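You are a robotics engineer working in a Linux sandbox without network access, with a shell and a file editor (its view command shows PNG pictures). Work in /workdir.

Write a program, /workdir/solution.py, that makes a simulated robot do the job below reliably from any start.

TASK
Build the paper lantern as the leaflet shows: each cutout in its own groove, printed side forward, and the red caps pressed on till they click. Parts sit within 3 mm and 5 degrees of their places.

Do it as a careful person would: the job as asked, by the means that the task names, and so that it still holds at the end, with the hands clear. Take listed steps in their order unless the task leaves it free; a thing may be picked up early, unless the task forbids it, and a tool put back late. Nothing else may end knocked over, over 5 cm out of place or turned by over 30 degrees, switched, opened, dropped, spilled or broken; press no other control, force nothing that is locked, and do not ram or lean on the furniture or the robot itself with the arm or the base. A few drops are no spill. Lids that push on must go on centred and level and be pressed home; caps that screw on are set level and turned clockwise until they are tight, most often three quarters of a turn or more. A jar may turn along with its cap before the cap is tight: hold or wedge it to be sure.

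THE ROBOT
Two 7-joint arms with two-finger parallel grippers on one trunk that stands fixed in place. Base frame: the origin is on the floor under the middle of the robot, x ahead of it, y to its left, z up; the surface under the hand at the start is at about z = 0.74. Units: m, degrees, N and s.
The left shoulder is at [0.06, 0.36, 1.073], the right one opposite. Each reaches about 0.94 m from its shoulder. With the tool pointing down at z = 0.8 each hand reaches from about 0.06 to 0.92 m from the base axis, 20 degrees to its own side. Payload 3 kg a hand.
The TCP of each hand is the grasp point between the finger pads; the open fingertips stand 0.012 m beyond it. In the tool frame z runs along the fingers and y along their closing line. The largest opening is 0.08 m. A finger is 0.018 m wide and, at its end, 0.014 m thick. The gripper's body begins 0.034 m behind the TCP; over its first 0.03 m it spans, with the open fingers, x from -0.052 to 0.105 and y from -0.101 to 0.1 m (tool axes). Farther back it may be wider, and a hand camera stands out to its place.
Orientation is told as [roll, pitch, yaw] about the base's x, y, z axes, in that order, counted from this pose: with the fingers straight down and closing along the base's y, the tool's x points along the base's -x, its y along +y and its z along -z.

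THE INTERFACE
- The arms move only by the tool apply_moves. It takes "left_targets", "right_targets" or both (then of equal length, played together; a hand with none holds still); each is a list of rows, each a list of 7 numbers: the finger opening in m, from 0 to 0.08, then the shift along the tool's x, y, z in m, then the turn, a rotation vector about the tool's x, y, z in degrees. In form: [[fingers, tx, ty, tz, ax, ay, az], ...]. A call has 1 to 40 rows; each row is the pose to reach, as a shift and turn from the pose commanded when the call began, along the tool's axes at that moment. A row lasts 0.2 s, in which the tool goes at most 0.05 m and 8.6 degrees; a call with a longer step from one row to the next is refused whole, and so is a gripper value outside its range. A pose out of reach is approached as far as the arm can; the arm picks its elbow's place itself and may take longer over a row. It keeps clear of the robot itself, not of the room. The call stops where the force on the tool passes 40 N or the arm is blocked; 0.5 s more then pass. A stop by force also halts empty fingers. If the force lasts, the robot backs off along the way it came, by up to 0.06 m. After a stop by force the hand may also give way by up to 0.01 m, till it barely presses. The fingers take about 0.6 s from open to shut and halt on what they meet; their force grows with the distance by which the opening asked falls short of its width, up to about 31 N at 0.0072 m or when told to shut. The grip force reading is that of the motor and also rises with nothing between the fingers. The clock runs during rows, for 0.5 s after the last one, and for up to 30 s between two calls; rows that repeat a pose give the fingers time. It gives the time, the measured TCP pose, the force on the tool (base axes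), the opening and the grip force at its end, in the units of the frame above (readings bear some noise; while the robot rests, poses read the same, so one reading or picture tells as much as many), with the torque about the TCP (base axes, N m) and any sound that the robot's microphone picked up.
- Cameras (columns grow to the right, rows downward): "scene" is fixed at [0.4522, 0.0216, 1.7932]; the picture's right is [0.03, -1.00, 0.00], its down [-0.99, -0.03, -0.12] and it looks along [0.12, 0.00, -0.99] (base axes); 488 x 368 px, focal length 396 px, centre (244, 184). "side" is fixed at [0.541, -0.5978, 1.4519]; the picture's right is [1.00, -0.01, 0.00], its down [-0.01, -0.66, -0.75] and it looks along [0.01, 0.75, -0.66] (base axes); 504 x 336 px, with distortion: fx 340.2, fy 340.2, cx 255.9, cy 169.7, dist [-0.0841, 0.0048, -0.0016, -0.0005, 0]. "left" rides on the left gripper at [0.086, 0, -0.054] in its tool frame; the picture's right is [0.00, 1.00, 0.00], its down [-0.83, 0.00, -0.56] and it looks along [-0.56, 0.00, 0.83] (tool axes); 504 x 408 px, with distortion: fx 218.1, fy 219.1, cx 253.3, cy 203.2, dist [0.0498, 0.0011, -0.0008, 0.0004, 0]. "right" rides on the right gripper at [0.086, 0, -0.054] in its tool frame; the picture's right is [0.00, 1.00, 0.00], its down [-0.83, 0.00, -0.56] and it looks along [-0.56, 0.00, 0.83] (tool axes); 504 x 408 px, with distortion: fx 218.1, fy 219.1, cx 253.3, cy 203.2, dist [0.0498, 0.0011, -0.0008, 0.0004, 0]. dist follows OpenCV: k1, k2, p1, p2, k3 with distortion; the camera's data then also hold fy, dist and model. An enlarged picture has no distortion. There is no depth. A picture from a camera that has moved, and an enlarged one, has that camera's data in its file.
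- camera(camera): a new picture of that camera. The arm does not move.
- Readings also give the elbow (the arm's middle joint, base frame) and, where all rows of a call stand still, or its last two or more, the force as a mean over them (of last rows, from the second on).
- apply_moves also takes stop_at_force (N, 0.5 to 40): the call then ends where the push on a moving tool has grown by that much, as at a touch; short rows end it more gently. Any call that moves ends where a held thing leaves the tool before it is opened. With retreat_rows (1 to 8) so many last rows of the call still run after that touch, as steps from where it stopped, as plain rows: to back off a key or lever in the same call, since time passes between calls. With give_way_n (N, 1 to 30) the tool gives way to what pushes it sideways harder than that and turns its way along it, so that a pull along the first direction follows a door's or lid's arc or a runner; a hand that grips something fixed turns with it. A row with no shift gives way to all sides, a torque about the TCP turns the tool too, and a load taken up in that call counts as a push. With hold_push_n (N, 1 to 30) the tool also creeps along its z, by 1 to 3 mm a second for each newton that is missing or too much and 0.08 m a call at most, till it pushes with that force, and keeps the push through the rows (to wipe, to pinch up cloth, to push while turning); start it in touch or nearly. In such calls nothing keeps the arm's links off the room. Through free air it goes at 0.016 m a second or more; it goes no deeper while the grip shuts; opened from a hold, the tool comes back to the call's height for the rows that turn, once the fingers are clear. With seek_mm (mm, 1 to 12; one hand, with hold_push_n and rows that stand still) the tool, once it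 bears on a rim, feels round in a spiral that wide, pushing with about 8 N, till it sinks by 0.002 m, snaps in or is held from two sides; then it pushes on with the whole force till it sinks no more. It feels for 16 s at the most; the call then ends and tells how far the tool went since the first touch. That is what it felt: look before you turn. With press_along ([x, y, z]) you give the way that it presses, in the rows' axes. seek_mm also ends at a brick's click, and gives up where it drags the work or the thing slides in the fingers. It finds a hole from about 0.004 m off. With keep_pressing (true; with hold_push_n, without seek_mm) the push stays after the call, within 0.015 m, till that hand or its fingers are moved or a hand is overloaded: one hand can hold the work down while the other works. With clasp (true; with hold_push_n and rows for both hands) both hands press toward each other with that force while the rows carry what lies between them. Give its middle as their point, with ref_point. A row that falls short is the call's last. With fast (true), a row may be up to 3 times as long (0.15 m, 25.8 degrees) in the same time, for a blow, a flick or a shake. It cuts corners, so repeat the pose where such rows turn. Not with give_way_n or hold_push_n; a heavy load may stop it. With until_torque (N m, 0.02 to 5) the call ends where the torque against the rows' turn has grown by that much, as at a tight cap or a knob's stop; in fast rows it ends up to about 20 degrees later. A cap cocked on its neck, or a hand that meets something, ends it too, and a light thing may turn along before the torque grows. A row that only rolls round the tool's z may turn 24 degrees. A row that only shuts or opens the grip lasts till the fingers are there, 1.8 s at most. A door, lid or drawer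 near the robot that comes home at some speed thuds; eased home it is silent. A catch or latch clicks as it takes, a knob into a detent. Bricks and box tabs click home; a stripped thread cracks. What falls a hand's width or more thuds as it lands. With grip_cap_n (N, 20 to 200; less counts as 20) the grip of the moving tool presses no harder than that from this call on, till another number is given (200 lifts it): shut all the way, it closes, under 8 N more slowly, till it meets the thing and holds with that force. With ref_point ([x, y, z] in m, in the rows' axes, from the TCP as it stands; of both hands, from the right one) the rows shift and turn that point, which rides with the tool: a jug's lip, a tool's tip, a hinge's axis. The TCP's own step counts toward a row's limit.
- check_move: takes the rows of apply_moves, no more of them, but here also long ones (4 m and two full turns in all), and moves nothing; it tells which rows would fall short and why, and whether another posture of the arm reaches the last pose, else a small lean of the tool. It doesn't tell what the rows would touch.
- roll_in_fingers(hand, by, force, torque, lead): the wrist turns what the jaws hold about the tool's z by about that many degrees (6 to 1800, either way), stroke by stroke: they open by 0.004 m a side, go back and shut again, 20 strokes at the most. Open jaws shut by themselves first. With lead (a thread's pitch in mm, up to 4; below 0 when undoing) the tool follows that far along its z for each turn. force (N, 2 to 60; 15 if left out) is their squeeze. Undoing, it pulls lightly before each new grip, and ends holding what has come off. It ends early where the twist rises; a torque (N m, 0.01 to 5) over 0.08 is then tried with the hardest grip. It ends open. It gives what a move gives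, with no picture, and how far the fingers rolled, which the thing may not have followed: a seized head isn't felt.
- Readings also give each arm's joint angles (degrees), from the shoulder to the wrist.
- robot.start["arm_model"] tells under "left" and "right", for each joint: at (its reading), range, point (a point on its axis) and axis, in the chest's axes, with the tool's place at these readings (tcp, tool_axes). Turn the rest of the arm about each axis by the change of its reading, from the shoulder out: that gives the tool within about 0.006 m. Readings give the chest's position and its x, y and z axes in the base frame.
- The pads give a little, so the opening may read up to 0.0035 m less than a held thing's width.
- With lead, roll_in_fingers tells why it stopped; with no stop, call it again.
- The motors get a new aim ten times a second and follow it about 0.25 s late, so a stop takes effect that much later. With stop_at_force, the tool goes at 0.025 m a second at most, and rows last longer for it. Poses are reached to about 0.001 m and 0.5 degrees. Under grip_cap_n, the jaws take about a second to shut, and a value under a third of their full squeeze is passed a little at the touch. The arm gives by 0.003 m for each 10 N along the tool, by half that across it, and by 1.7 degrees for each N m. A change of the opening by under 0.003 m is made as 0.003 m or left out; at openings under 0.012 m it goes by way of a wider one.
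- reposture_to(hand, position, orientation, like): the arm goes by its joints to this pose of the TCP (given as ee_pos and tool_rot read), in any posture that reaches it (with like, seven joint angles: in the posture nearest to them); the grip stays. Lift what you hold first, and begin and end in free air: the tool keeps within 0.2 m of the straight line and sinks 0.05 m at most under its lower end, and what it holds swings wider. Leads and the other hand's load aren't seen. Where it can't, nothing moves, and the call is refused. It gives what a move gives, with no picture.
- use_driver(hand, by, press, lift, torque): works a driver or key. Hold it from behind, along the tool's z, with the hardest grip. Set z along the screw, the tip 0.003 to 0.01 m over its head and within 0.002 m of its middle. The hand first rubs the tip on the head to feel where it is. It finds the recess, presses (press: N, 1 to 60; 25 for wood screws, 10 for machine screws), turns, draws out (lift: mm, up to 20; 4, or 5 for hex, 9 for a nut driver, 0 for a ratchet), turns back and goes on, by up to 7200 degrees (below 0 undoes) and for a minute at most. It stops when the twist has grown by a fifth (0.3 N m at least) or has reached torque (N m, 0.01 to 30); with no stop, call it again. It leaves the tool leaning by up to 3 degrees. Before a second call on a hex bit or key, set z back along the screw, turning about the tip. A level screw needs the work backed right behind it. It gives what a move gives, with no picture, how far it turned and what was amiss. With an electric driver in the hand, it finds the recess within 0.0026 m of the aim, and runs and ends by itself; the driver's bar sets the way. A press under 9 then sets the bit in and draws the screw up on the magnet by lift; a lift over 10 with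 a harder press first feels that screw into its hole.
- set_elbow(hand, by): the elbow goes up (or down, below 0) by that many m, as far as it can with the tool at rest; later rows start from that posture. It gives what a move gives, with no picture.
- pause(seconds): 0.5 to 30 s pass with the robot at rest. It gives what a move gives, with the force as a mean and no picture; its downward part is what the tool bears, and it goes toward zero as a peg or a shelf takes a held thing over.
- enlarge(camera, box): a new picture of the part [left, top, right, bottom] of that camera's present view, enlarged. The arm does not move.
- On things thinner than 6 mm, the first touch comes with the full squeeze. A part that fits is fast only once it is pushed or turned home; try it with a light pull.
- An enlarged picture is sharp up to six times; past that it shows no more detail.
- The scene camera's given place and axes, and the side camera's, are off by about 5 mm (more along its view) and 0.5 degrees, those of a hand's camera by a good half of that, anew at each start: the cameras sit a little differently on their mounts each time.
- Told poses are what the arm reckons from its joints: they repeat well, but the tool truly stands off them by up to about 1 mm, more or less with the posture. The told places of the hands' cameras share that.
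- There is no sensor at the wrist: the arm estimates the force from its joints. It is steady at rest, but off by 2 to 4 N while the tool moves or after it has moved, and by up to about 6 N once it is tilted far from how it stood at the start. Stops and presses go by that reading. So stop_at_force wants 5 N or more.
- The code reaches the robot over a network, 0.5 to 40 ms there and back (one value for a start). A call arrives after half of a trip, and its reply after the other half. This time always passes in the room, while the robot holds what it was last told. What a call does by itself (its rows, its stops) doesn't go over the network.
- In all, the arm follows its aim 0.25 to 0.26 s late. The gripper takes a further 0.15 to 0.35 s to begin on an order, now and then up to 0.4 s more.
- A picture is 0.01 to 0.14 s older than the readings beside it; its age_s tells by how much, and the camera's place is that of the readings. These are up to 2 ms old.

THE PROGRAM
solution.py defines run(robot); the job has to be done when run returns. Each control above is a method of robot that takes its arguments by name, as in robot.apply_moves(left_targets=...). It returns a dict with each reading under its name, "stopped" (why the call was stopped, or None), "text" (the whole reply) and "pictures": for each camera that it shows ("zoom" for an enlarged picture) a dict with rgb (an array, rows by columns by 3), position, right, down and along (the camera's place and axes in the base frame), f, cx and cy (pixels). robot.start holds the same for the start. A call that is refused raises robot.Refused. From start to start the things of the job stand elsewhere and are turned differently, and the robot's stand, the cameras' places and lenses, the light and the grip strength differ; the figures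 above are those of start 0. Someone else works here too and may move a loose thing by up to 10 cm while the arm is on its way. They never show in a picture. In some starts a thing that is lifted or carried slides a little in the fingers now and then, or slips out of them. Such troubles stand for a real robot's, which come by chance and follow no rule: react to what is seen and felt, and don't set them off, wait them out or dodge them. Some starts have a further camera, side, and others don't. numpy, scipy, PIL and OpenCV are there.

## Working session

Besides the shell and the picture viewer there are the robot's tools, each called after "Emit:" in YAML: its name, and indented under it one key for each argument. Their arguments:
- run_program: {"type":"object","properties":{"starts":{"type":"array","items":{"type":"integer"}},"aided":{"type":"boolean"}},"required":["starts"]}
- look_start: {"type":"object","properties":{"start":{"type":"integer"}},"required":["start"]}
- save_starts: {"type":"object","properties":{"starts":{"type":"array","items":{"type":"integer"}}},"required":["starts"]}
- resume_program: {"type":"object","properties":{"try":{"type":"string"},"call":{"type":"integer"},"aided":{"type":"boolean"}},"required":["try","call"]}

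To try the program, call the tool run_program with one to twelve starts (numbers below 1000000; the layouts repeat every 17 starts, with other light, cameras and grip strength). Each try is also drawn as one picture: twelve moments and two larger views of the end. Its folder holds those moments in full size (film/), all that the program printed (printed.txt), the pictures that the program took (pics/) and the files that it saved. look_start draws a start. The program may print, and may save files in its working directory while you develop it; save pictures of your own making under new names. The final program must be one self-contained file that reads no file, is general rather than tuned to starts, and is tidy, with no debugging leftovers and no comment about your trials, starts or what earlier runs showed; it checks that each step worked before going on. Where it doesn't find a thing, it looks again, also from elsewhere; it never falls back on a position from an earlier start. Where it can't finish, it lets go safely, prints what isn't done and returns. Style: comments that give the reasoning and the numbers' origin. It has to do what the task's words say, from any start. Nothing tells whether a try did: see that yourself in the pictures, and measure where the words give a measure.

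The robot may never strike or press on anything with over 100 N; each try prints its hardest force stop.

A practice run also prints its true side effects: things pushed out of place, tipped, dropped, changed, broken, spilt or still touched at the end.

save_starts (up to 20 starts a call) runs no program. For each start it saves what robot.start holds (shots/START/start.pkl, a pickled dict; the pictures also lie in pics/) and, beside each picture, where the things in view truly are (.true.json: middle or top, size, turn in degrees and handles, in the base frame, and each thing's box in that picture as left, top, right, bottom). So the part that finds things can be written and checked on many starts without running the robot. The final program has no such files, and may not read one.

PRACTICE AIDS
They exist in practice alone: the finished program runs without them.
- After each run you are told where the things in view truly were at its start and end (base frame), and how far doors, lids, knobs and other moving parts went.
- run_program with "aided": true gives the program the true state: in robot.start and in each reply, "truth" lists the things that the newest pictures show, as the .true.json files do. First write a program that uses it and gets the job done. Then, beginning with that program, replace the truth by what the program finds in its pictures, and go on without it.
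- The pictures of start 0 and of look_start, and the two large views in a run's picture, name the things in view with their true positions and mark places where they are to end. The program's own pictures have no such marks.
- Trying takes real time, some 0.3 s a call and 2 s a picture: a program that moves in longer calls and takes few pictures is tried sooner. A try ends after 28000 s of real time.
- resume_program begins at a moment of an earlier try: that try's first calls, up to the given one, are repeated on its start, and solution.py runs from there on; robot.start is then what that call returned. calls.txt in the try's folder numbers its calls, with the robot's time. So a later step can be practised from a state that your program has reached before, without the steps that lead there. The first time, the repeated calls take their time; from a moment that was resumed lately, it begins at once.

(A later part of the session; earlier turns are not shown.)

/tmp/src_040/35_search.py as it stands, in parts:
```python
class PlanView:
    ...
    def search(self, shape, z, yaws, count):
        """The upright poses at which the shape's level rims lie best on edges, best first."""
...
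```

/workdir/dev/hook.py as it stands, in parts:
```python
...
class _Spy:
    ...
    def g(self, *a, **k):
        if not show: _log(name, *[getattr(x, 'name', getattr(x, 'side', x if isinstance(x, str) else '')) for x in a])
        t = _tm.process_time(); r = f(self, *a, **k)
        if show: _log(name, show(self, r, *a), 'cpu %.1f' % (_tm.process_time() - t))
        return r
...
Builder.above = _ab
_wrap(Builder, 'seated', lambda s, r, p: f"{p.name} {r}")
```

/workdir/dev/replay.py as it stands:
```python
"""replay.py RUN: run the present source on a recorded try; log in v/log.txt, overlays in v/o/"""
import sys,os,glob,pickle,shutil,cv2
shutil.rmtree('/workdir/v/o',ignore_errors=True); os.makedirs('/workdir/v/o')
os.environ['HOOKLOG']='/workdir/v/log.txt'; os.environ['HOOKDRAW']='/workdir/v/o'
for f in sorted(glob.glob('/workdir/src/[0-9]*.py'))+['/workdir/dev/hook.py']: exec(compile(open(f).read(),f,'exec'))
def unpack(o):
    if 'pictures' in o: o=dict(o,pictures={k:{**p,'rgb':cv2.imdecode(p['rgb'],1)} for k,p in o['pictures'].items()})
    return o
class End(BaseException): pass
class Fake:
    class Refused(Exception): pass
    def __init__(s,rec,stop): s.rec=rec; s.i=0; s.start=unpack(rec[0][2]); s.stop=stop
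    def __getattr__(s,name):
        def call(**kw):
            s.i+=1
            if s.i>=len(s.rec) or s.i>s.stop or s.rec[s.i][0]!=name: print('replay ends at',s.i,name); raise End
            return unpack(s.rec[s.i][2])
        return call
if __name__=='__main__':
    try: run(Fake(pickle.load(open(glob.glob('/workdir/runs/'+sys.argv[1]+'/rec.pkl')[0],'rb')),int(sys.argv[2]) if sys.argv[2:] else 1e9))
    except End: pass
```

Emit:
run_program:
  starts: [0,1,2,4,5,7]
  aided: true

```text
start 0: the program crashed; ended at 181 s after 100 calls; force stops 0; side effects: none; picture: runs/041_start0/film.png
truly, at the start (base frame, m): lantern frame middle [0.642, 0.12, 0.815], turned -90.0 degrees; gate cutout middle [0.735, -0.1, 0.806], turned -90.0 degrees; fir cutout middle [0.695, 0.34, 0.806], turned -90.0 degrees; village cutout middle [0.775, -0.1, 0.806], turned -90.0 degrees; forest cutout middle [0.775, 0.34, 0.806], turned -90.0 degrees; mountain cutout middle [0.695, -0.1, 0.806], turned -90.0 degrees; star cutout middle [0.737, 0.34, 0.806], turned -90.0 degrees; diffuser sheet middle [0.815, 0.34, 0.806], turned -90.0 degrees; roof frame middle [0.534, 0.344, 0.763], turned 159.0 degrees; battery tealight middle [0.537, -0.193, 0.767], turned -117.0 degrees; battery tealight middle [0.6, -0.16, 0.767], turned 60.0 degrees; pin cap middle [0.549, -0.063, 0.758], turned -24.0 degrees; pin cap middle [0.699, -0.225, 0.758], turned 92.0 degrees; card stand middle [0.735, -0.1, 0.764], turned -90.0 degrees; project board middle [0.69, 0.12, 0.744], turned -90.0 degrees; card stand middle [0.755, 0.34, 0.764], turned -90.0 degrees
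truly, at the end (base frame, m): lantern frame middle [0.642, 0.12, 0.815], turned -90.0 degrees; gate cutout middle [0.735, -0.1, 0.806], turned -90.0 degrees; fir cutout middle [0.695, 0.34, 0.806], turned -90.0 degrees; village cutout middle [0.775, -0.1, 0.806], turned -90.0 degrees; forest cutout middle [0.775, 0.34, 0.806], turned -90.0 degrees; mountain cutout middle [0.695, -0.1, 0.806], turned -90.0 degrees; star cutout middle [0.737, 0.34, 0.806], turned -90.0 degrees; diffuser sheet middle [0.815, 0.34, 0.806], turned -90.0 degrees; roof frame middle [0.534, 0.344, 0.763], turned 159.0 degrees; battery tealight middle [0.701, 0.162, 0.781], turned -102.0 degrees; battery tealight middle [0.6, -0.16, 0.767], turned 60.0 degrees; pin cap middle [0.549, -0.063, 0.758], turned -24.0 degrees; pin cap middle [0.699, -0.225, 0.758], turned 92.0 degrees; project board middle [0.69, 0.12, 0.744], turned -90.0 degrees; card stand middle [0.755, 0.34, 0.764], turned -90.0 degrees; leaflet middle [0.97, 0.12, 0.873], turned -90.0 degrees
A setback: the tealight slipped out of the fingers.
Traceback (most recent call last):
  File "solution.py", line 2368, in run
    _run(_Spy(robot))
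    ~~~~^^^^^^^^^^^^^
  File "solution.py", line 2294, in run
    Builder(robot).build()
    ~~~~~~~~~~~~~~~~~~~~^^
  File "solution.py", line 2279, in build
    self.install(*steps[0])
    ~~~~~~~~~~~~^^^^^^^^^^^
  File "solution.py", line 2442, in _inst
    _install(self, name, seats); _log('INSTALLED', name)
    ~~~~~~~~^^^^^^^^^^^^^^^^^^^
  File "solution.py", line 2259, in install
    return self.confirm(part)
           ~~~~~~~~~~~~^^^^^^
  File "solution.py", line 2206, in confirm
    if not self.seated(part, part.seat):
           ~~~~~~~~~~~^^^^^^^^^^^^^^^^^
  File "solution.py", line 2347, in g
    if show: _log(name, show(self, r, *a), 'cpu %.1f' % (_tm.process_time() - t))
                        ~~~~^^^^^^^^^^^^^
TypeError: <lambda>() takes 3 positional arguments but 4 were given

start 1: the program crashed; ended at 121 s after 73 calls; force stops 0; side effects: lantern light0 is still touched; picture: runs/041_start1/film.png
truly, at the start (base frame, m): lantern frame middle [0.595, 0.012, 0.815], turned -17.0 degrees; gate cutout middle [0.73, -0.2, 0.806], turned -90.0 degrees; fir cutout middle [0.691, 0.24, 0.806], turned -90.0 degrees; village cutout middle [0.77, -0.2, 0.806], turned -90.0 degrees; forest cutout middle [0.771, 0.24, 0.806], turned -90.0 degrees; mountain cutout middle [0.69, -0.2, 0.806], turned -90.0 degrees; star cutout middle [0.733, 0.24, 0.806], turned -90.0 degrees; diffuser sheet middle [0.811, 0.239, 0.806], turned -90.0 degrees; roof frame middle [0.543, 0.32, 0.763], turned -88.0 degrees; battery tealight middle [0.532, -0.236, 0.767], turned -143.0 degrees; battery tealight middle [0.527, -0.322, 0.767], turned 3.0 degrees; pin cap middle [0.6, -0.265, 0.758], turned -164.0 degrees; pin cap middle [0.648, -0.261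, 0.758], turned -103.0 degrees; card stand middle [0.751, 0.24, 0.764], turned -90.0 degrees; card stand middle [0.73, -0.2, 0.764], turned -90.0 degrees; project board middle [0.685, 0.02, 0.744], turned -90.0 degrees
truly, at the end (base frame, m): lantern frame middle [0.595, 0.012, 0.815], turned -17.0 degrees; gate cutout middle [0.73, -0.2, 0.806], turned -90.0 degrees; fir cutout middle [0.691, 0.24, 0.806], turned -90.0 degrees; village cutout middle [0.77, -0.2, 0.806], turned -90.0 degrees; forest cutout middle [0.771, 0.24, 0.806], turned -90.0 degrees; mountain cutout middle [0.69, -0.2, 0.806], turned -90.0 degrees; star cutout middle [0.733, 0.24, 0.806], turned -90.0 degrees; diffuser sheet middle [0.811, 0.239, 0.806], turned -90.0 degrees; roof frame middle [0.543, 0.32, 0.763], turned -88.0 degrees; battery tealight middle [0.647, 0.038, 0.937], turned -99.0 degrees; battery tealight middle [0.527, -0.322, 0.767], turned 3.0 degrees; pin cap middle [0.6, -0.265, 0.758], turned -164.0 degrees; pin cap middle [0.648, -0.261, 0.758], turned -103.0 degrees; project board middle [0.685, 0.02, 0.744], turned -90.0 degrees; card stand middle [0.751, 0.24, 0.764], turned -90.0 degrees; card stand middle [0.73, -0.2, 0.764], turned -90.0 degrees
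A setback: the tealight slipped out of the fingers.
Traceback (most recent call last):
  File "solution.py", line 2368, in run
    _run(_Spy(robot))
    ~~~~^^^^^^^^^^^^^
  File "solution.py", line 2294, in run
    Builder(robot).build()
    ~~~~~~~~~~~~~~~~~~~~^^
  File "solution.py", line 2279, in build
    self.install(*steps[0])
    ~~~~~~~~~~~~^^^^^^^^^^^
  File "solution.py", line 2442, in _inst
    _install(self, name, seats); _log('INSTALLED', name)
    ~~~~~~~~^^^^^^^^^^^^^^^^^^^
  File "solution.py", line 2255, in install
    self.find_again(lost, seats)
    ~~~~~~~~~~~~~~~^^^^^^^^^^^^^
  File "solution.py", line 2346, in g
    t = _tm.process_time(); r = f(self, *a, **k)
                                ~^^^^^^^^^^^^^^^
  File "solution.py", line 2222, in find_again
    if np.linalg.norm((frame.T @ under - body.T)[:2, 3]) < 0.03 and self.seated(body, under):
                                                                    ~~~~~~~~~~~^^^^^^^^^^^^^
  File "solution.py", line 2347, in g
    if show: _log(name, show(self, r, *a), 'cpu %.1f' % (_tm.process_time() - t))
                        ~~~~^^^^^^^^^^^^^
TypeError: <lambda>() takes 3 positional arguments but 4 were given

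start 2: the program crashed; ended at 118 s after 70 calls; force stops 0; side effects: none; picture: runs/041_start2/film.png
truly, at the start (base frame, m): lantern frame middle [0.543, 0.064, 0.815], turned 92.0 degrees; gate cutout middle [0.735, -0.2, 0.806], turned -90.0 degrees; fir cutout middle [0.695, 0.24, 0.806], turned -90.0 degrees; village cutout middle [0.775, -0.2, 0.806], turned -90.0 degrees; forest cutout middle [0.775, 0.24, 0.806], turned -90.0 degrees; mountain cutout middle [0.695, -0.2, 0.806], turned -90.0 degrees; star cutout middle [0.737, 0.24, 0.806], turned -90.0 degrees; diffuser sheet middle [0.815, 0.24, 0.806], turned -90.0 degrees; roof frame middle [0.532, 0.287, 0.763], turned -3.0 degrees; battery tealight middle [0.41, -0.123, 0.759], turned -51.0 degrees; battery tealight middle [0.395, -0.23, 0.759], turned 116.0 degrees; pin cap middle [0.578, -0.151, 0.758], turned 81.0 degrees; pin cap middle [0.659, -0.327, 0.758], turned -2.0 degrees; card stand middle [0.755, 0.24, 0.764], turned -90.0 degrees; card stand middle [0.735, -0.2, 0.764], turned -90.0 degrees; project board middle [0.69, 0.02, 0.744], turned -90.0 degrees
truly, at the end (base frame, m): lantern frame middle [0.543, 0.064, 0.815], turned 92.0 degrees; gate cutout middle [0.735, -0.2, 0.806], turned -90.0 degrees; fir cutout middle [0.695, 0.24, 0.806], turned -90.0 degrees; village cutout middle [0.775, -0.2, 0.806], turned -90.0 degrees; forest cutout middle [0.775, 0.24, 0.806], turned -90.0 degrees; mountain cutout middle [0.695, -0.2, 0.806], turned -90.0 degrees; star cutout middle [0.737, 0.24, 0.806], turned -90.0 degrees; diffuser sheet middle [0.815, 0.24, 0.806], turned -90.0 degrees; roof frame middle [0.532, 0.287, 0.763], turned -3.0 degrees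; battery tealight middle [0.509, -0.071, 0.758], turned -161.0 degrees; battery tealight middle [0.395, -0.23, 0.759], turned 116.0 degrees; pin cap middle [0.578, -0.151, 0.758], turned 81.0 degrees; pin cap middle [0.659, -0.327, 0.758], turned -2.0 degrees; project board middle [0.69, 0.02, 0.744], turned -90.0 degrees; card stand middle [0.735, -0.2, 0.764], turned -90.0 degrees; card stand middle [0.755, 0.24, 0.764], turned -90.0 degrees
A setback: the tealight slipped out of the fingers.
Traceback (most recent call last):
  File "solution.py", line 2368, in run
    _run(_Spy(robot))
    ~~~~^^^^^^^^^^^^^
  File "solution.py", line 2294, in run
    Builder(robot).build()
    ~~~~~~~~~~~~~~~~~~~~^^
  File "solution.py", line 2279, in build
    self.install(*steps[0])
    ~~~~~~~~~~~~^^^^^^^^^^^
  File "solution.py", line 2442, in _inst
    _install(self, name, seats); _log('INSTALLED', name)
    ~~~~~~~~^^^^^^^^^^^^^^^^^^^
  File "solution.py", line 2255, in install
    self.find_again(lost, seats)
    ~~~~~~~~~~~~~~~^^^^^^^^^^^^^
  File "solution.py", line 2346, in g
    t = _tm.process_time(); r = f(self, *a, **k)
                                ~^^^^^^^^^^^^^^^
  File "solution.py", line 2222, in find_again
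    if np.linalg.norm((frame.T @ under - body.T)[:2, 3]) < 0.03 and self.seated(body, under):
                                                                    ~~~~~~~~~~~^^^^^^^^^^^^^
  File "solution.py", line 2347, in g
    if show: _log(name, show(self, r, *a), 'cpu %.1f' % (_tm.process_time() - t))
                        ~~~~^^^^^^^^^^^^^
TypeError: <lambda>() takes 3 positional arguments but 4 were given

start 4: the program crashed; ended at 238 s after 121 calls; force stops 0; side effects: none; picture: runs/041_start4/film.png
truly, at the start (base frame, m): lantern frame middle [0.677, 0.064, 0.815], turned -112.0 degrees; gate cutout middle [0.785, -0.15, 0.806], turned -90.0 degrees; fir cutout middle [0.745, 0.29, 0.806], turned -90.0 degrees; village cutout middle [0.825, -0.15, 0.806], turned -90.0 degrees; forest cutout middle [0.825, 0.29, 0.806], turned -90.0 degrees; mountain cutout middle [0.745, -0.15, 0.806], turned -90.0 degrees; star cutout middle [0.787, 0.29, 0.806], turned -90.0 degrees; diffuser sheet middle [0.865, 0.29, 0.806], turned -90.0 degrees; roof frame middle [0.606, 0.298, 0.763], turned -99.0 degrees; battery tealight middle [0.567, -0.146, 0.764], turned -126.0 degrees; battery tealight middle [0.649, -0.259, 0.767], turned 94.0 degrees; pin cap middle [0.595, -0.096, 0.758], turned -115.0 degrees; pin cap middle [0.867, -0.229, 0.758], turned -80.0 degrees; project board middle [0.74, 0.07, 0.744], turned -90.0 degrees; card stand middle [0.805, 0.29, 0.764], turned -90.0 degrees; card stand middle [0.785, -0.15, 0.764], turned -90.0 degrees
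truly, at the end (base frame, m): lantern frame middle [0.677, 0.064, 0.815], turned -112.0 degrees; gate cutout middle [0.785, -0.15, 0.806], turned -90.0 degrees; fir cutout middle [0.745, 0.29, 0.806], turned -90.0 degrees; village cutout middle [0.825, -0.15, 0.806], turned -90.0 degrees; forest cutout middle [0.825, 0.29, 0.806], turned -90.0 degrees; mountain cutout middle [0.745, -0.15, 0.806], turned -90.0 degrees; star cutout middle [0.787, 0.29, 0.806], turned -90.0 degrees; diffuser sheet middle [0.865, 0.29, 0.806], turned -90.0 degrees; roof frame middle [0.606, 0.298, 0.763], turned -99.0 degrees; battery tealight middle [0.716, 0.003, 0.781], turned -105.0 degrees; battery tealight middle [0.728, -0.253, 0.767], turned 92.0 degrees; pin cap middle [0.595, -0.096, 0.758], turned -115.0 degrees; pin cap middle [0.867, -0.229, 0.758], turned -80.0 degrees; project board middle [0.74, 0.07, 0.744], turned -90.0 degrees; card stand middle [0.785, -0.15, 0.764], turned -90.0 degrees; leaflet middle [1.019, 0.065, 0.873], turned -89.0 degrees
A setback: the tealight isn't where it was.
A setback: the tealight slipped out of the fingers.
Traceback (most recent call last):
  File "solution.py", line 2368, in run
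    _run(_Spy(robot))
    ~~~~^^^^^^^^^^^^^
  File "solution.py", line 2294, in run
    Builder(robot).build()
    ~~~~~~~~~~~~~~~~~~~~^^
  File "solution.py", line 2279, in build
    self.install(*steps[0])
    ~~~~~~~~~~~~^^^^^^^^^^^
  File "solution.py", line 2442, in _inst
    _install(self, name, seats); _log('INSTALLED', name)
    ~~~~~~~~^^^^^^^^^^^^^^^^^^^
  File "solution.py", line 2259, in install
    return self.confirm(part)
           ~~~~~~~~~~~~^^^^^^
  File "solution.py", line 2206, in confirm
    if not self.seated(part, part.seat):
           ~~~~~~~~~~~^^^^^^^^^^^^^^^^^
  File "solution.py", line 2347, in g
    if show: _log(name, show(self, r, *a), 'cpu %.1f' % (_tm.process_time() - t))
                        ~~~~^^^^^^^^^^^^^
TypeError: <lambda>() takes 3 positional arguments but 4 were given

start 5: the program ran to its end; ended at 126 s after 72 calls; force stops 0; side effects: none; picture: runs/041_start5/film.png
truly, at the start (base frame, m): lantern frame middle [0.593, 0.017, 0.815], turned 162.0 degrees; gate cutout middle [0.735, -0.2, 0.806], turned -90.0 degrees; fir cutout middle [0.695, 0.24, 0.806], turned -90.0 degrees; village cutout middle [0.775, -0.2, 0.806], turned -90.0 degrees; forest cutout middle [0.775, 0.24, 0.806], turned -90.0 degrees; mountain cutout middle [0.695, -0.2, 0.806], turned -90.0 degrees; star cutout middle [0.737, 0.24, 0.806], turned -90.0 degrees; diffuser sheet middle [0.815, 0.24, 0.806], turned -90.0 degrees; roof frame middle [0.509, 0.23, 0.762], turned -17.0 degrees; battery tealight middle [0.52, -0.26, 0.765], turned 8.0 degrees; battery tealight middle [0.532, -0.144, 0.767], turned 101.0 degrees; pin cap middle [0.531, -0.308, 0.758], turned -2.0 degrees; pin cap middle [0.653, -0.158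, 0.758], turned -112.0 degrees; card stand middle [0.755, 0.24, 0.764], turned -90.0 degrees; card stand middle [0.735, -0.2, 0.764], turned -90.0 degrees; project board middle [0.69, 0.02, 0.744], turned -90.0 degrees
truly, at the end (base frame, m): lantern frame middle [0.593, 0.017, 0.815], turned 162.0 degrees; gate cutout middle [0.735, -0.2, 0.806], turned -90.0 degrees; fir cutout middle [0.695, 0.24, 0.806], turned -90.0 degrees; village cutout middle [0.775, -0.2, 0.806], turned -90.0 degrees; forest cutout middle [0.775, 0.24, 0.806], turned -90.0 degrees; mountain cutout middle [0.695, -0.2, 0.806], turned -90.0 degrees; star cutout middle [0.737, 0.24, 0.806], turned -90.0 degrees; diffuser sheet middle [0.815, 0.24, 0.806], turned -90.0 degrees; roof frame middle [0.509, 0.23, 0.762], turned -17.0 degrees; battery tealight middle [0.52, -0.26, 0.765], turned 8.0 degrees; battery tealight middle [0.532, -0.144, 0.767], turned 101.0 degrees; pin cap middle [0.531, -0.308, 0.758], turned -2.0 degrees; pin cap middle [0.653, -0.158, 0.758], turned -112.0 degrees
Stopping, since not found: diffuser. Not in place: tealight, tealight, diffuser, star, mountain, forest, village, fir, gate, roof, cap, cap.

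start 7: the program crashed; ended at 202 s after 116 calls; force stops 0; side effects: none; picture: runs/041_start7/film.png
truly, at the start (base frame, m): lantern frame middle [0.568, 0.041, 0.815], turned 13.0 degrees; gate cutout middle [0.735, -0.2, 0.806], turned -90.0 degrees; fir cutout middle [0.695, 0.24, 0.806], turned -90.0 degrees; village cutout middle [0.775, -0.2, 0.806], turned -90.0 degrees; forest cutout middle [0.775, 0.24, 0.806], turned -90.0 degrees; mountain cutout middle [0.695, -0.2, 0.806], turned -90.0 degrees; star cutout middle [0.737, 0.24, 0.806], turned -90.0 degrees; diffuser sheet middle [0.815, 0.24, 0.806], turned -90.0 degrees; roof frame middle [0.55, 0.32, 0.763], turned -34.0 degrees; battery tealight middle [0.596, -0.211, 0.767], turned 110.0 degrees; battery tealight middle [0.516, -0.196, 0.764], turned -102.0 degrees; pin cap middle [0.611, -0.317, 0.758], turned 144.0 degrees; pin cap middle [0.654, -0.26, 0.758], turned -129.0 degrees; card stand middle [0.735, -0.2, 0.764], turned -90.0 degrees; card stand middle [0.755, 0.24, 0.764], turned -90.0 degrees; project board middle [0.69, 0.02, 0.744], turned -90.0 degrees
truly, at the end (base frame, m): lantern frame middle [0.568, 0.041, 0.815], turned 13.0 degrees; gate cutout middle [0.735, -0.2, 0.806], turned -90.0 degrees; fir cutout middle [0.695, 0.24, 0.806], turned -90.0 degrees; village cutout middle [0.775, -0.2, 0.806], turned -90.0 degrees; forest cutout middle [0.775, 0.24, 0.806], turned -90.0 degrees; mountain cutout middle [0.695, -0.2, 0.806], turned -90.0 degrees; star cutout middle [0.737, 0.24, 0.806], turned -90.0 degrees; diffuser sheet middle [0.815, 0.24, 0.806], turned -90.0 degrees; roof frame middle [0.55, 0.32, 0.763], turned -34.0 degrees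; battery tealight middle [0.603, -0.192, 0.766], turned -14.0 degrees; battery tealight middle [0.514, 0.09, 0.781], turned 56.0 degrees; pin cap middle [0.611, -0.317, 0.758], turned 144.0 degrees; pin cap middle [0.654, -0.26, 0.758], turned -129.0 degrees; project board middle [0.69, 0.02, 0.744], turned -90.0 degrees; card stand middle [0.755, 0.24, 0.764], turned -90.0 degrees; card stand middle [0.735, -0.2, 0.764], turned -90.0 degrees
A setback: the tealight slipped out of the fingers.
Traceback (most recent call last):
  File "solution.py", line 2368, in run
    _run(_Spy(robot))
    ~~~~^^^^^^^^^^^^^
  File "solution.py", line 2294, in run
    Builder(robot).build()
    ~~~~~~~~~~~~~~~~~~~~^^
  File "solution.py", line 2279, in build
    self.install(*steps[0])
    ~~~~~~~~~~~~^^^^^^^^^^^
  File "solution.py", line 2442, in _inst
    _install(self, name, seats); _log('INSTALLED', name)
    ~~~~~~~~^^^^^^^^^^^^^^^^^^^
  File "solution.py", line 2259, in install
    return self.confirm(part)
           ~~~~~~~~~~~~^^^^^^
  File "solution.py", line 2206, in confirm
    if not self.seated(part, part.seat):
           ~~~~~~~~~~~^^^^^^^^^^^^^^^^^
  File "solution.py", line 2347, in g
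    if show: _log(name, show(self, r, *a), 'cpu %.1f' % (_tm.process_time() - t))
                        ~~~~^^^^^^^^^^^^^
TypeError: <lambda>() takes 3 positional arguments but 4 were given
```

```bash
cd /workdir && grep -n "'seated'" dev/*.py; sed -i "s/_wrap(Builder, 'seated', lambda s, r, p:/_wrap(Builder, 'seated', lambda s, r, p, seat:/" dev/*.py;  grep -n "'seated'" dev/*.py; grep -v 'apply\|repos\|frame' runs/041_start5/log.txt | cut -c1-170 | head -50; python dev/replay.py 041_start5 >/dev/null; ls v/o
```

```text
dev/hook.py:91:_wrap(Builder, 'seated', lambda s, r, p: f"{p.name} {r}")
dev/hook.py:91:_wrap(Builder, 'seated', lambda s, r, p, seat: f"{p.name} {r}")
  0   0.0 survey
 18  30.2   fit [13, 15, 17, 18]  0.93/2447 moved [0.1 -0.2 0.1][0.0 -0.0 -0.1] at [601.3 45.1 747.2] 161.8 tilt 0.2
 18  30.2   fit [13, 15, 17, 18]  0.97/35 moved [0.0 0.0 0.0][0.0 0.0 0.0] at [0.0 0.0 0.0] 0.0 tilt 180.0
 26  44.8   fit [21, 23, 25, 26]  0.89/2719 moved [0.1 -0.1 -1.9][0.0 -0.0 0.2] at [603.3 45.2 747.0] 161.7 tilt 0.1
 26  44.8   fit [21, 23, 25, 26]  0.93/40 moved [0.0 0.0 0.0][0.0 0.0 0.0] at [0.0 0.0 0.0] 0.0 tilt 180.0
 26  44.8 calibrate [0.9 1.4 5.5][-0.3 0.2 -0.2][-1.0 -0.0 0.1] [1.6 -1.4 -3.8][-0.3 0.0 0.1][1.0 0.0 -0.1] cpu 3.1
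 26  44.8   fit [3, 6, 9] mat 0.84/182 moved [0.6 -1.9 -1.8][0.0 -0.0 0.2] at [687.9 20.6 738.2] 90.2 tilt 0.0
 29  53.4   fit [29] stand 0.96/72 moved [-0.8 -0.6 0.1][-0.0 0.0 0.1] at [755.4 -199.2 748.1] -89.9 tilt 0.1
 29  53.4   fit [29] card 1.00/131 moved [-0.7 -0.3 -0.6][-0.5 0.0 0.2] at [695.7 -199.3 753.4] -89.8 tilt 0.1
 29  53.4   fit [29] card 0.99/98 moved [-0.8 -0.2 -0.9][-0.9 -0.0 0.1] at [735.8 -199.2 753.1] -89.9 tilt 0.1
 29  53.4   fit [29] card 0.99/88 moved [-0.9 0.3 -0.9][-0.5 -0.1 -0.0] at [776.4 -199.1 753.1] -90.0 tilt 0.3
 29  53.4   fit [29] card 0.31/78 moved [2.4 -0.1 -0.2][0.0 0.0 0.2] at [815.9 -202.4 753.8] -89.8 tilt 1.2
 29  53.4   fit [29] stand 0.96/72 moved [-0.8 -0.6 0.1][-0.0 0.1 0.1] at [735.4 -199.2 748.1] -89.9 tilt 0.1
 29  53.4   fit [29] card 1.00/131 moved [-0.7 -0.3 -0.6][-0.5 0.0 0.2] at [695.7 -199.3 753.4] -89.8 tilt 0.1
 29  53.4   fit [29] card 0.99/98 moved [-0.8 -0.2 -0.9][-0.9 -0.0 0.1] at [735.8 -199.2 753.1] -89.9 tilt 0.1
 29  53.4   fit [29] card 0.99/88 moved [-0.9 0.3 -0.9][-0.5 -0.1 -0.0] at [776.4 -199.1 753.1] -90.0 tilt 0.3
 33  60.2   fit [33] stand 0.70/99 moved [-0.8 0.5 0.5][-0.0 -0.1 0.1] at [754.5 240.8 748.5] -89.9 tilt 0.1
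 33  60.2   fit [33] card 0.98/131 moved [-0.6 1.1 -0.4][0.5 0.0 0.1] at [695.1 240.6 753.6] -89.9 tilt 0.1
 33  60.2   fit [33] card 0.99/100 moved [-0.7 0.3 -0.3][0.1 0.0 0.2] at [734.3 240.7 753.7] -89.8 tilt 2.3
 33  60.2   fit [33] card 0.93/86 moved [-0.8 0.5 -1.2][-0.6 0.0 0.1] at [774.5 240.8 752.8] -89.9 tilt 0.6
 33  60.2   fit [33] card 0.86/79 moved [-0.9 0.4 -0.7][-0.3 -0.0 -0.2] at [814.4 240.9 753.3] -90.2 tilt 0.3
 33  60.2   fit [33] stand 0.71/98 moved [-0.7 0.5 0.5][-0.0 -0.1 0.1] at [734.5 240.7 748.5] -89.9 tilt 0.1
 33  60.2   fit [33] card 0.98/131 moved [-0.6 1.1 -0.4][0.5 0.0 0.1] at [695.1 240.6 753.6] -89.9 tilt 0.1
 33  60.2   fit [33] card 0.99/100 moved [-0.7 0.3 -0.3][0.1 0.0 0.2] at [734.3 240.7 753.7] -89.8 tilt 2.3
 33  60.2   fit [33] card 0.93/86 moved [-0.8 0.5 -1.2][-0.6 0.0 0.1] at [774.5 240.8 752.8] -89.9 tilt 0.6
 33  60.2 examine roof
 35  64.0   fit [35] roof 0.90/433 moved [0.5 0.1 1.3][2.7 1.7 0.4] at [510.1 230.2 745.2] 163.3 tilt 3.8
 37  67.0   fit [35, 37] roof 0.75/939 moved [0.3 0.2 0.5][-0.3 0.2 -0.0] at [509.7 230.1 745.7] 163.2 tilt 4.1
 37  67.0   fit [35, 37] roof 0.83/947 moved [-0.0 0.4 -0.4][0.4 -0.2 -0.0] at [509.7 229.7 745.3] 163.2 tilt 3.8
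 37  67.0 examine tealight
 41  74.9   fit [41] tealight 1.00/93 moved [-0.2 -1.7 3.7][-0.0 0.2 0.0] at [532.3 -143.7 747.7] -0.0 tilt 0.3
 43  77.8   fit [41, 43] tealight 0.99/167 moved [0.0 0.2 -0.2][0.1 -0.0 -0.0] at [532.3 -143.5 747.5] -0.0 tilt 0.2
 43  77.8   fit [41, 43] tealight 1.00/187 moved [-0.1 -0.0 0.3][-0.1 -0.0 -0.0] at [532.2 -143.5 747.8] -0.0 tilt 0.2
 43  77.8 examine tealight
 45  80.0   fit [45] tealight 1.00/92 moved [2.5 -3.3 6.4][-7.7 -7.2 -0.0] at [527.7 -259.7 746.4] -1.7 tilt 23.1
 47  82.9   fit [45, 47] tealight 1.00/202 moved [0.1 0.1 -0.1][-0.0 -0.1 -0.0] at [527.8 -259.7 746.3] -1.7 tilt 23.2
 47  82.9   fit [45, 47] tealight 1.00/204 moved [0.1 0.1 -0.1][0.0 -0.1 -0.0] at [527.9 -259.6 746.3] -1.7 tilt 23.3
 47  82.9 examine cap
 49  85.9   fit [49] cap 1.00/46 moved [-0.0 -0.1 0.1][0.0 0.2 -0.0] at [531.3 -307.1 748.1] 0.0 tilt 0.2
 51  88.6   fit [49, 51] cap 1.00/94 moved [0.0 0.0 -0.1][0.1 -0.2 -0.0] at [531.3 -307.1 748.0] -0.0 tilt 0.1
 51  88.6   fit [49, 51] cap 1.00/99 moved [0.0 -0.0 -0.1][-0.0 0.0 -0.0] at [531.3 -307.1 748.0] -0.0 tilt 0.1
 51  88.6 examine cap
 53  91.5   fit [53] cap 1.00/56 moved [0.0 0.0 0.9][0.6 0.0 -0.0] at [653.2 -157.3 748.9] 0.0 tilt 0.6
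 55  94.2   fit [53, 55] cap 0.97/70 moved [-0.2 -0.2 -0.1][-0.2 0.8 -0.0] at [653.0 -157.5 748.8] 0.0 tilt 0.9
 55  94.2   fit [53, 55] cap 1.00/108 moved [-0.0 0.5 -0.5][-0.1 -0.4 0.0] at [652.9 -157.5 748.3] 0.0 tilt 0.5
 71 124.5 TROUBLE not found: diffuser
 72 126.3 end cpu 13
003.jpg
006.jpg
009.jpg
011.jpg
013.jpg
015.jpg
017.jpg
018.jpg
021.jpg
023.jpg
025.jpg
026.jpg
029.jpg
033.jpg
035.jpg
037.jpg
041.jpg
043.jpg
045.jpg
047.jpg
049.jpg
051.jpg
053.jpg
055.jpg
```

```bash
cd /workdir && python - <<'EOF'
import cv2,numpy as np
cv2.imwrite('v/a.png',np.hstack([cv2.resize(cv2.imread(f'v/o/{n}.jpg'),None,fx=.75,fy=.75,interpolation=cv2.INTER_AREA) for n in ('029','033')]))
import glob,re
S=[]
for f in sorted(glob.glob('runs/0[34]*/log.txt')):
    L=[l for l in open(f) if re.search(r'fit \[\d+\] (stand|card) ',l) and float(l.split()[1])<100 and int(l.split()[0])<45]
    G=[]
    for l in L:
        m=re.search(r'(stand|card) ([\d.]+)/',l)
        if m[1]=='stand': G.append([float(m[2])])
        elif G: G[-1].append(float(m[2]))
    S+=[(f.split('/')[1],g) for g in G]
four=[g for _,g in S if len(g)==5]; three=[g for _,g in S if len(g)==4]
print('stand support of 4-fits',np.sort([g[0] for g in four])[:25])
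print('worst card of 4-fits',np.sort([min(g[1:]) for g in four]))
print('3-fits stand',np.sort([g[0] for g in three])[:10],'card',np.sort([min(g[1:]) for g in three])[:10])
EOF
```

```text
stand support of 4-fits [0.03 0.35 0.7  0.7  0.72 0.73 0.74 0.75 0.75 0.77 0.77 0.77 0.77 0.78
 0.78 0.79 0.8  0.81 0.81 0.82 0.83 0.83 0.83 0.84 0.84]
worst card of 4-fits [0.23 0.24 0.24 0.25 0.25 0.25 0.26 0.27 0.27 0.27 0.27 0.27 0.28 0.28
 0.29 0.29 0.29 0.3  0.3  0.3  0.31 0.31 0.31 0.32 0.32 0.33 0.33 0.33
 0.33 0.33 0.33 0.34 0.34 0.35 0.35 0.35 0.35 0.35 0.35 0.35 0.35 0.36
 0.36 0.36 0.36 0.36 0.37 0.37 0.37 0.37 0.38 0.38 0.38 0.38 0.38 0.39
 0.39 0.39 0.39 0.39 0.39 0.4  0.4  0.4  0.4  0.41 0.41 0.41 0.41 0.44
 0.45 0.47 0.84 0.86 0.86 0.88 0.9  0.93 0.93 0.93 0.94 0.94 0.94 0.96
 0.96 0.97 0.97 0.97 0.97 0.97 0.97 0.98 0.98 0.98 0.98 0.98 0.99 0.99
 0.99 0.99 0.99 0.99 0.99 0.99 0.99 0.99 0.99 0.99 0.99 0.99 0.99 0.99
 0.99 0.99 0.99 0.99 0.99 0.99 0.99 0.99 0.99 0.99 0.99 0.99 0.99 1.
 1.   1.   1.   1.   1.   1.   1.   1.   1.   1.   1.   1.   1.   1.
 1.  ]
3-fits stand [0.07 0.42 0.43 0.71 0.73 0.75 0.75 0.76 0.77 0.78] card [0.23 0.37 0.41 0.62 0.82 0.83 0.84 0.88 0.89 0.91]
```

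View /workdir/v/a.png

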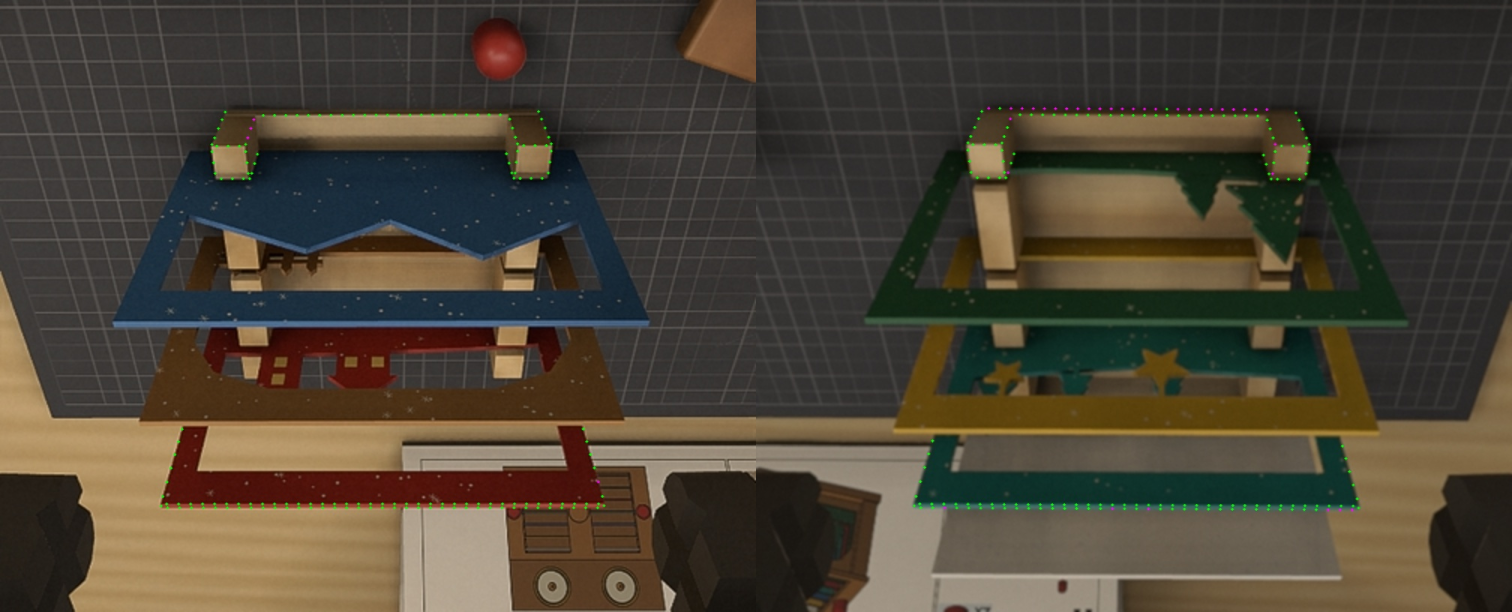

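```bash
cd /workdir && cat > dev/margins.py <<'EOF'
import glob,re,numpy as np,collections,sys
K=collections.defaultdict(list)
for f in sorted(glob.glob('/workdir/runs/*/log.txt')):
    run=f.split('/')[-2]
    if int(run[:3])<int(sys.argv[1]): continue
    ctx='survey'; odd=False
    L=open(f).read().splitlines()
    for i,l in enumerate(L):
        w=l.split()
        if len(w)<3: continue
        if w[2] in('survey','examine','take','close_on','set_in','show_card','find_again','hand_over','set_down','press'): ctx=w[2]
        if w[2]=='plan': odd='odd True' in l
        if re.search(r'apply . 1 \[(?!0.0 )[\d.]+ 0.0 0.0 0.0\]',l) and ctx=='set_in': ctx='seated'
        if ctx=='show_card' and ' finger ' in l: ctx='set_in'; continue
        m=re.search(r'fit \[(.*?)\] (\w*) ([\d.]+)/(\d+)',l)
        if m and ctx not in('find_again','hand_over') and not odd:
            n=m[2] if m[2] not in('diffuser','star','mountain','forest','village','fir','gate') else 'CARD'
            K[ctx,n,m[1].count(',')+1].append((float(m[3]),int(m[4]),run[:3]+':'+run[9:]+'@'+w[0]))
for k,v in sorted(K.items()):
    v.sort(); s=np.array([x[0] for x in v])
    print(k,len(v),'p5 %.2f med %.2f minseen %d'%(np.percentile(s,5),np.median(s),min(x[1] for x in v)),*['%.2f(%s)'%(x[0],x[2]) if i<3 else '%.2f'%x[0] for i,x in enumerate(v[:9])])
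EOF
python dev/margins.py 33
```

```text
('examine', 'cap', 1) 110 p5 0.98 med 1.00 minseen 32 0.46(040:129@55) 0.93(040:133@44) 0.98(034:114@49) 0.98 0.98 0.98 0.98 0.98 0.98
('examine', 'cap', 2) 218 p5 0.94 med 1.00 minseen 64 0.69(037:8@52) 0.85(037:6@52) 0.85(040:125@52) 0.87 0.89 0.90 0.93 0.93 0.93
('examine', 'card', 1) 77 p5 0.22 med 0.43 minseen 78 0.18(040:129@72) 0.19(040:129@86) 0.19(040:129@99) 0.22 0.22 0.24 0.27 0.28 0.30
('examine', 'roof', 1) 86 p5 0.34 med 0.90 minseen 228 0.22(040:128@91) 0.26(040:128@72) 0.32(038:6@42) 0.33 0.34 0.35 0.35 0.37 0.37
('examine', 'roof', 2) 116 p5 0.61 med 0.89 minseen 640 0.56(040:128@34) 0.57(040:128@97) 0.58(040:128@81) 0.58 0.61 0.61 0.61 0.61 0.62
('examine', 'stand', 1) 22 p5 0.26 med 0.83 minseen 35 0.24(040:129@99) 0.26(040:129@80) 0.28(040:129@80) 0.44 0.46 0.46 0.48 0.49 0.51
('examine', 'tealight', 1) 130 p5 0.43 med 1.00 minseen 24 0.25(037:117@46) 0.29(039:14@43) 0.29(037:117@72) 0.41 0.43 0.43 0.43 0.44 0.45
('examine', 'tealight', 2) 216 p5 0.94 med 0.99 minseen 123 0.69(034:119@40) 0.81(041:0@40) 0.84(034:123@48) 0.85 0.91 0.92 0.93 0.94 0.94
('press', 'cap', 1) 1 p5 1.00 med 1.00 minseen 36 1.00(039:9@506)
('press', 'frame', 2) 1 p5 0.83 med 0.83 minseen 754 0.83(039:9@506)
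('seated', 'CARD', 1) 299 p5 0.93 med 0.99 minseen 118 0.84(040:129@312) 0.85(040:135@265) 0.87(034:118@324) 0.88 0.88 0.88 0.90 0.91 0.91
('seated', 'cap', 1) 78 p5 1.00 med 1.00 minseen 34 0.97(033:109@324) 0.98(033:107@339) 0.98(034:118@369) 0.98 1.00 1.00 1.00 1.00 1.00
('seated', 'frame', 2) 510 p5 0.80 med 0.91 minseen 460 0.73(033:109@302) 0.75(034:119@352) 0.75(037:8@791) 0.76 0.76 0.77 0.77 0.77 0.77
('seated', 'roof', 1) 44 p5 0.81 med 0.86 minseen 433 0.80(037:13@349) 0.81(037:8@740) 0.81(038:8@439) 0.81 0.82 0.83 0.83 0.84 0.84
('seated', 'tealight', 1) 89 p5 0.98 med 1.00 minseen 59 0.98(033:38@126) 0.98(034:121@99) 0.98(034:119@96) 0.98 0.98 0.98 1.00 1.00 1.00
('set_in', 'cap', 1) 170 p5 0.88 med 1.00 minseen 26 0.56(037:8@850) 0.58(037:8@847) 0.60(037:8@853) 0.66 0.68 0.85 0.85 0.86 0.88
('set_in', 'corners', 1) 717 p5 0.50 med 1.00 minseen 6 0.00(033:107@230) 0.00(034:113@236) 0.00(037:8@677) 0.00 0.17 0.17 0.17 0.33 0.50
('set_in', 'frame', 2) 1199 p5 0.77 med 0.92 minseen 58 0.68(037:8@850) 0.70(033:110@300) 0.70(040:125@309) 0.71 0.72 0.73 0.73 0.73 0.73
('set_in', 'roof', 1) 94 p5 0.75 med 0.81 minseen 321 0.42(039:14@656) 0.57(039:14@659) 0.74(039:14@656) 0.75 0.75 0.75 0.75 0.76 0.76
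('set_in', 'tealight', 1) 227 p5 0.90 med 0.99 minseen 52 0.34(038:117@141) 0.36(038:117@141) 0.64(038:117@138) 0.65 0.80 0.83 0.86 0.87 0.89
('show_card', 'CARD', 1) 41 p5 0.89 med 0.95 minseen 144 0.84(033:107@116) 0.87(037:117@198) 0.89(037:8@579) 0.90 0.90 0.91 0.91 0.92 0.92
('survey', '', 4) 216 p5 0.90 med 0.94 minseen 34 0.88(037:1@18) 0.88(041:1@18) 0.89(033:106@26) 0.89 0.89 0.89 0.89 0.89 0.89
('survey', 'card', 1) 618 p5 0.34 med 0.99 minseen 53 0.23(040:129@35) 0.23(037:8@28) 0.24(040:131@29) 0.24 0.25 0.25 0.25 0.27 0.27
('survey', 'frame', 1) 378 p5 0.88 med 0.93 minseen 550 0.85(033:107@18) 0.86(039:9@26) 0.87(040:135@26) 0.87 0.87 0.87 0.87 0.87 0.87
('survey', 'mat', 3) 54 p5 0.81 med 0.90 minseen 172 0.76(034:113@27) 0.80(034:116@26) 0.81(035:0@61) 0.81 0.81 0.82 0.83 0.83 0.84
('survey', 'stand', 1) 169 p5 0.72 med 0.96 minseen 33 0.03(040:129@39) 0.07(040:129@39) 0.35(040:129@37) 0.42 0.43 0.70 0.70 0.71 0.72
('take', 'CARD', 1) 650 p5 0.87 med 0.96 minseen 85 0.76(040:126@302) 0.79(038:8@376) 0.81(033:38@241) 0.81 0.82 0.83 0.83 0.83 0.83
('take', 'CARD', 2) 325 p5 0.88 med 0.96 minseen 182 0.80(040:126@302) 0.84(037:1@393) 0.85(034:120@171) 0.85 0.86 0.86 0.86 0.86 0.86
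('take', 'cap', 1) 206 p5 0.98 med 1.00 minseen 0 0.00(037:8@802) 0.31(033:110@273) 0.38(040:130@364) 0.43 0.96 0.96 0.96 0.96 0.98
('take', 'cap', 2) 99 p5 0.99 med 1.00 minseen 72 0.98(039:9@638) 0.99(034:119@334) 0.99(040:133@319) 0.99 0.99 0.99 0.99 0.99 0.99
('take', 'roof', 1) 98 p5 0.82 med 0.90 minseen 282 0.79(039:14@623) 0.81(040:133@275) 0.81(039:14@649) 0.82 0.82 0.82 0.83 0.84 0.84
('take', 'roof', 2) 49 p5 0.86 med 0.90 minseen 670 0.83(033:109@262) 0.86(034:122@255) 0.86(039:14@623) 0.86 0.87 0.87 0.87 0.88 0.88
('take', 'stand', 1) 325 p5 0.90 med 0.94 minseen 117 0.79(038:6@517) 0.87(033:108@147) 0.88(039:9@243) 0.88 0.89 0.89 0.89 0.89 0.89
('take', 'tealight', 1) 268 p5 0.97 med 1.00 minseen 70 0.00(033:108@83) 0.30(040:133@80) 0.34(041:4@60) 0.38 0.39 0.43 0.44 0.93 0.94
('take', 'tealight', 2) 127 p5 0.98 med 1.00 minseen 139 0.96(038:8@162) 0.96(037:13@134) 0.97(037:112@176) 0.97 0.98 0.98 0.98 0.98 0.99
```

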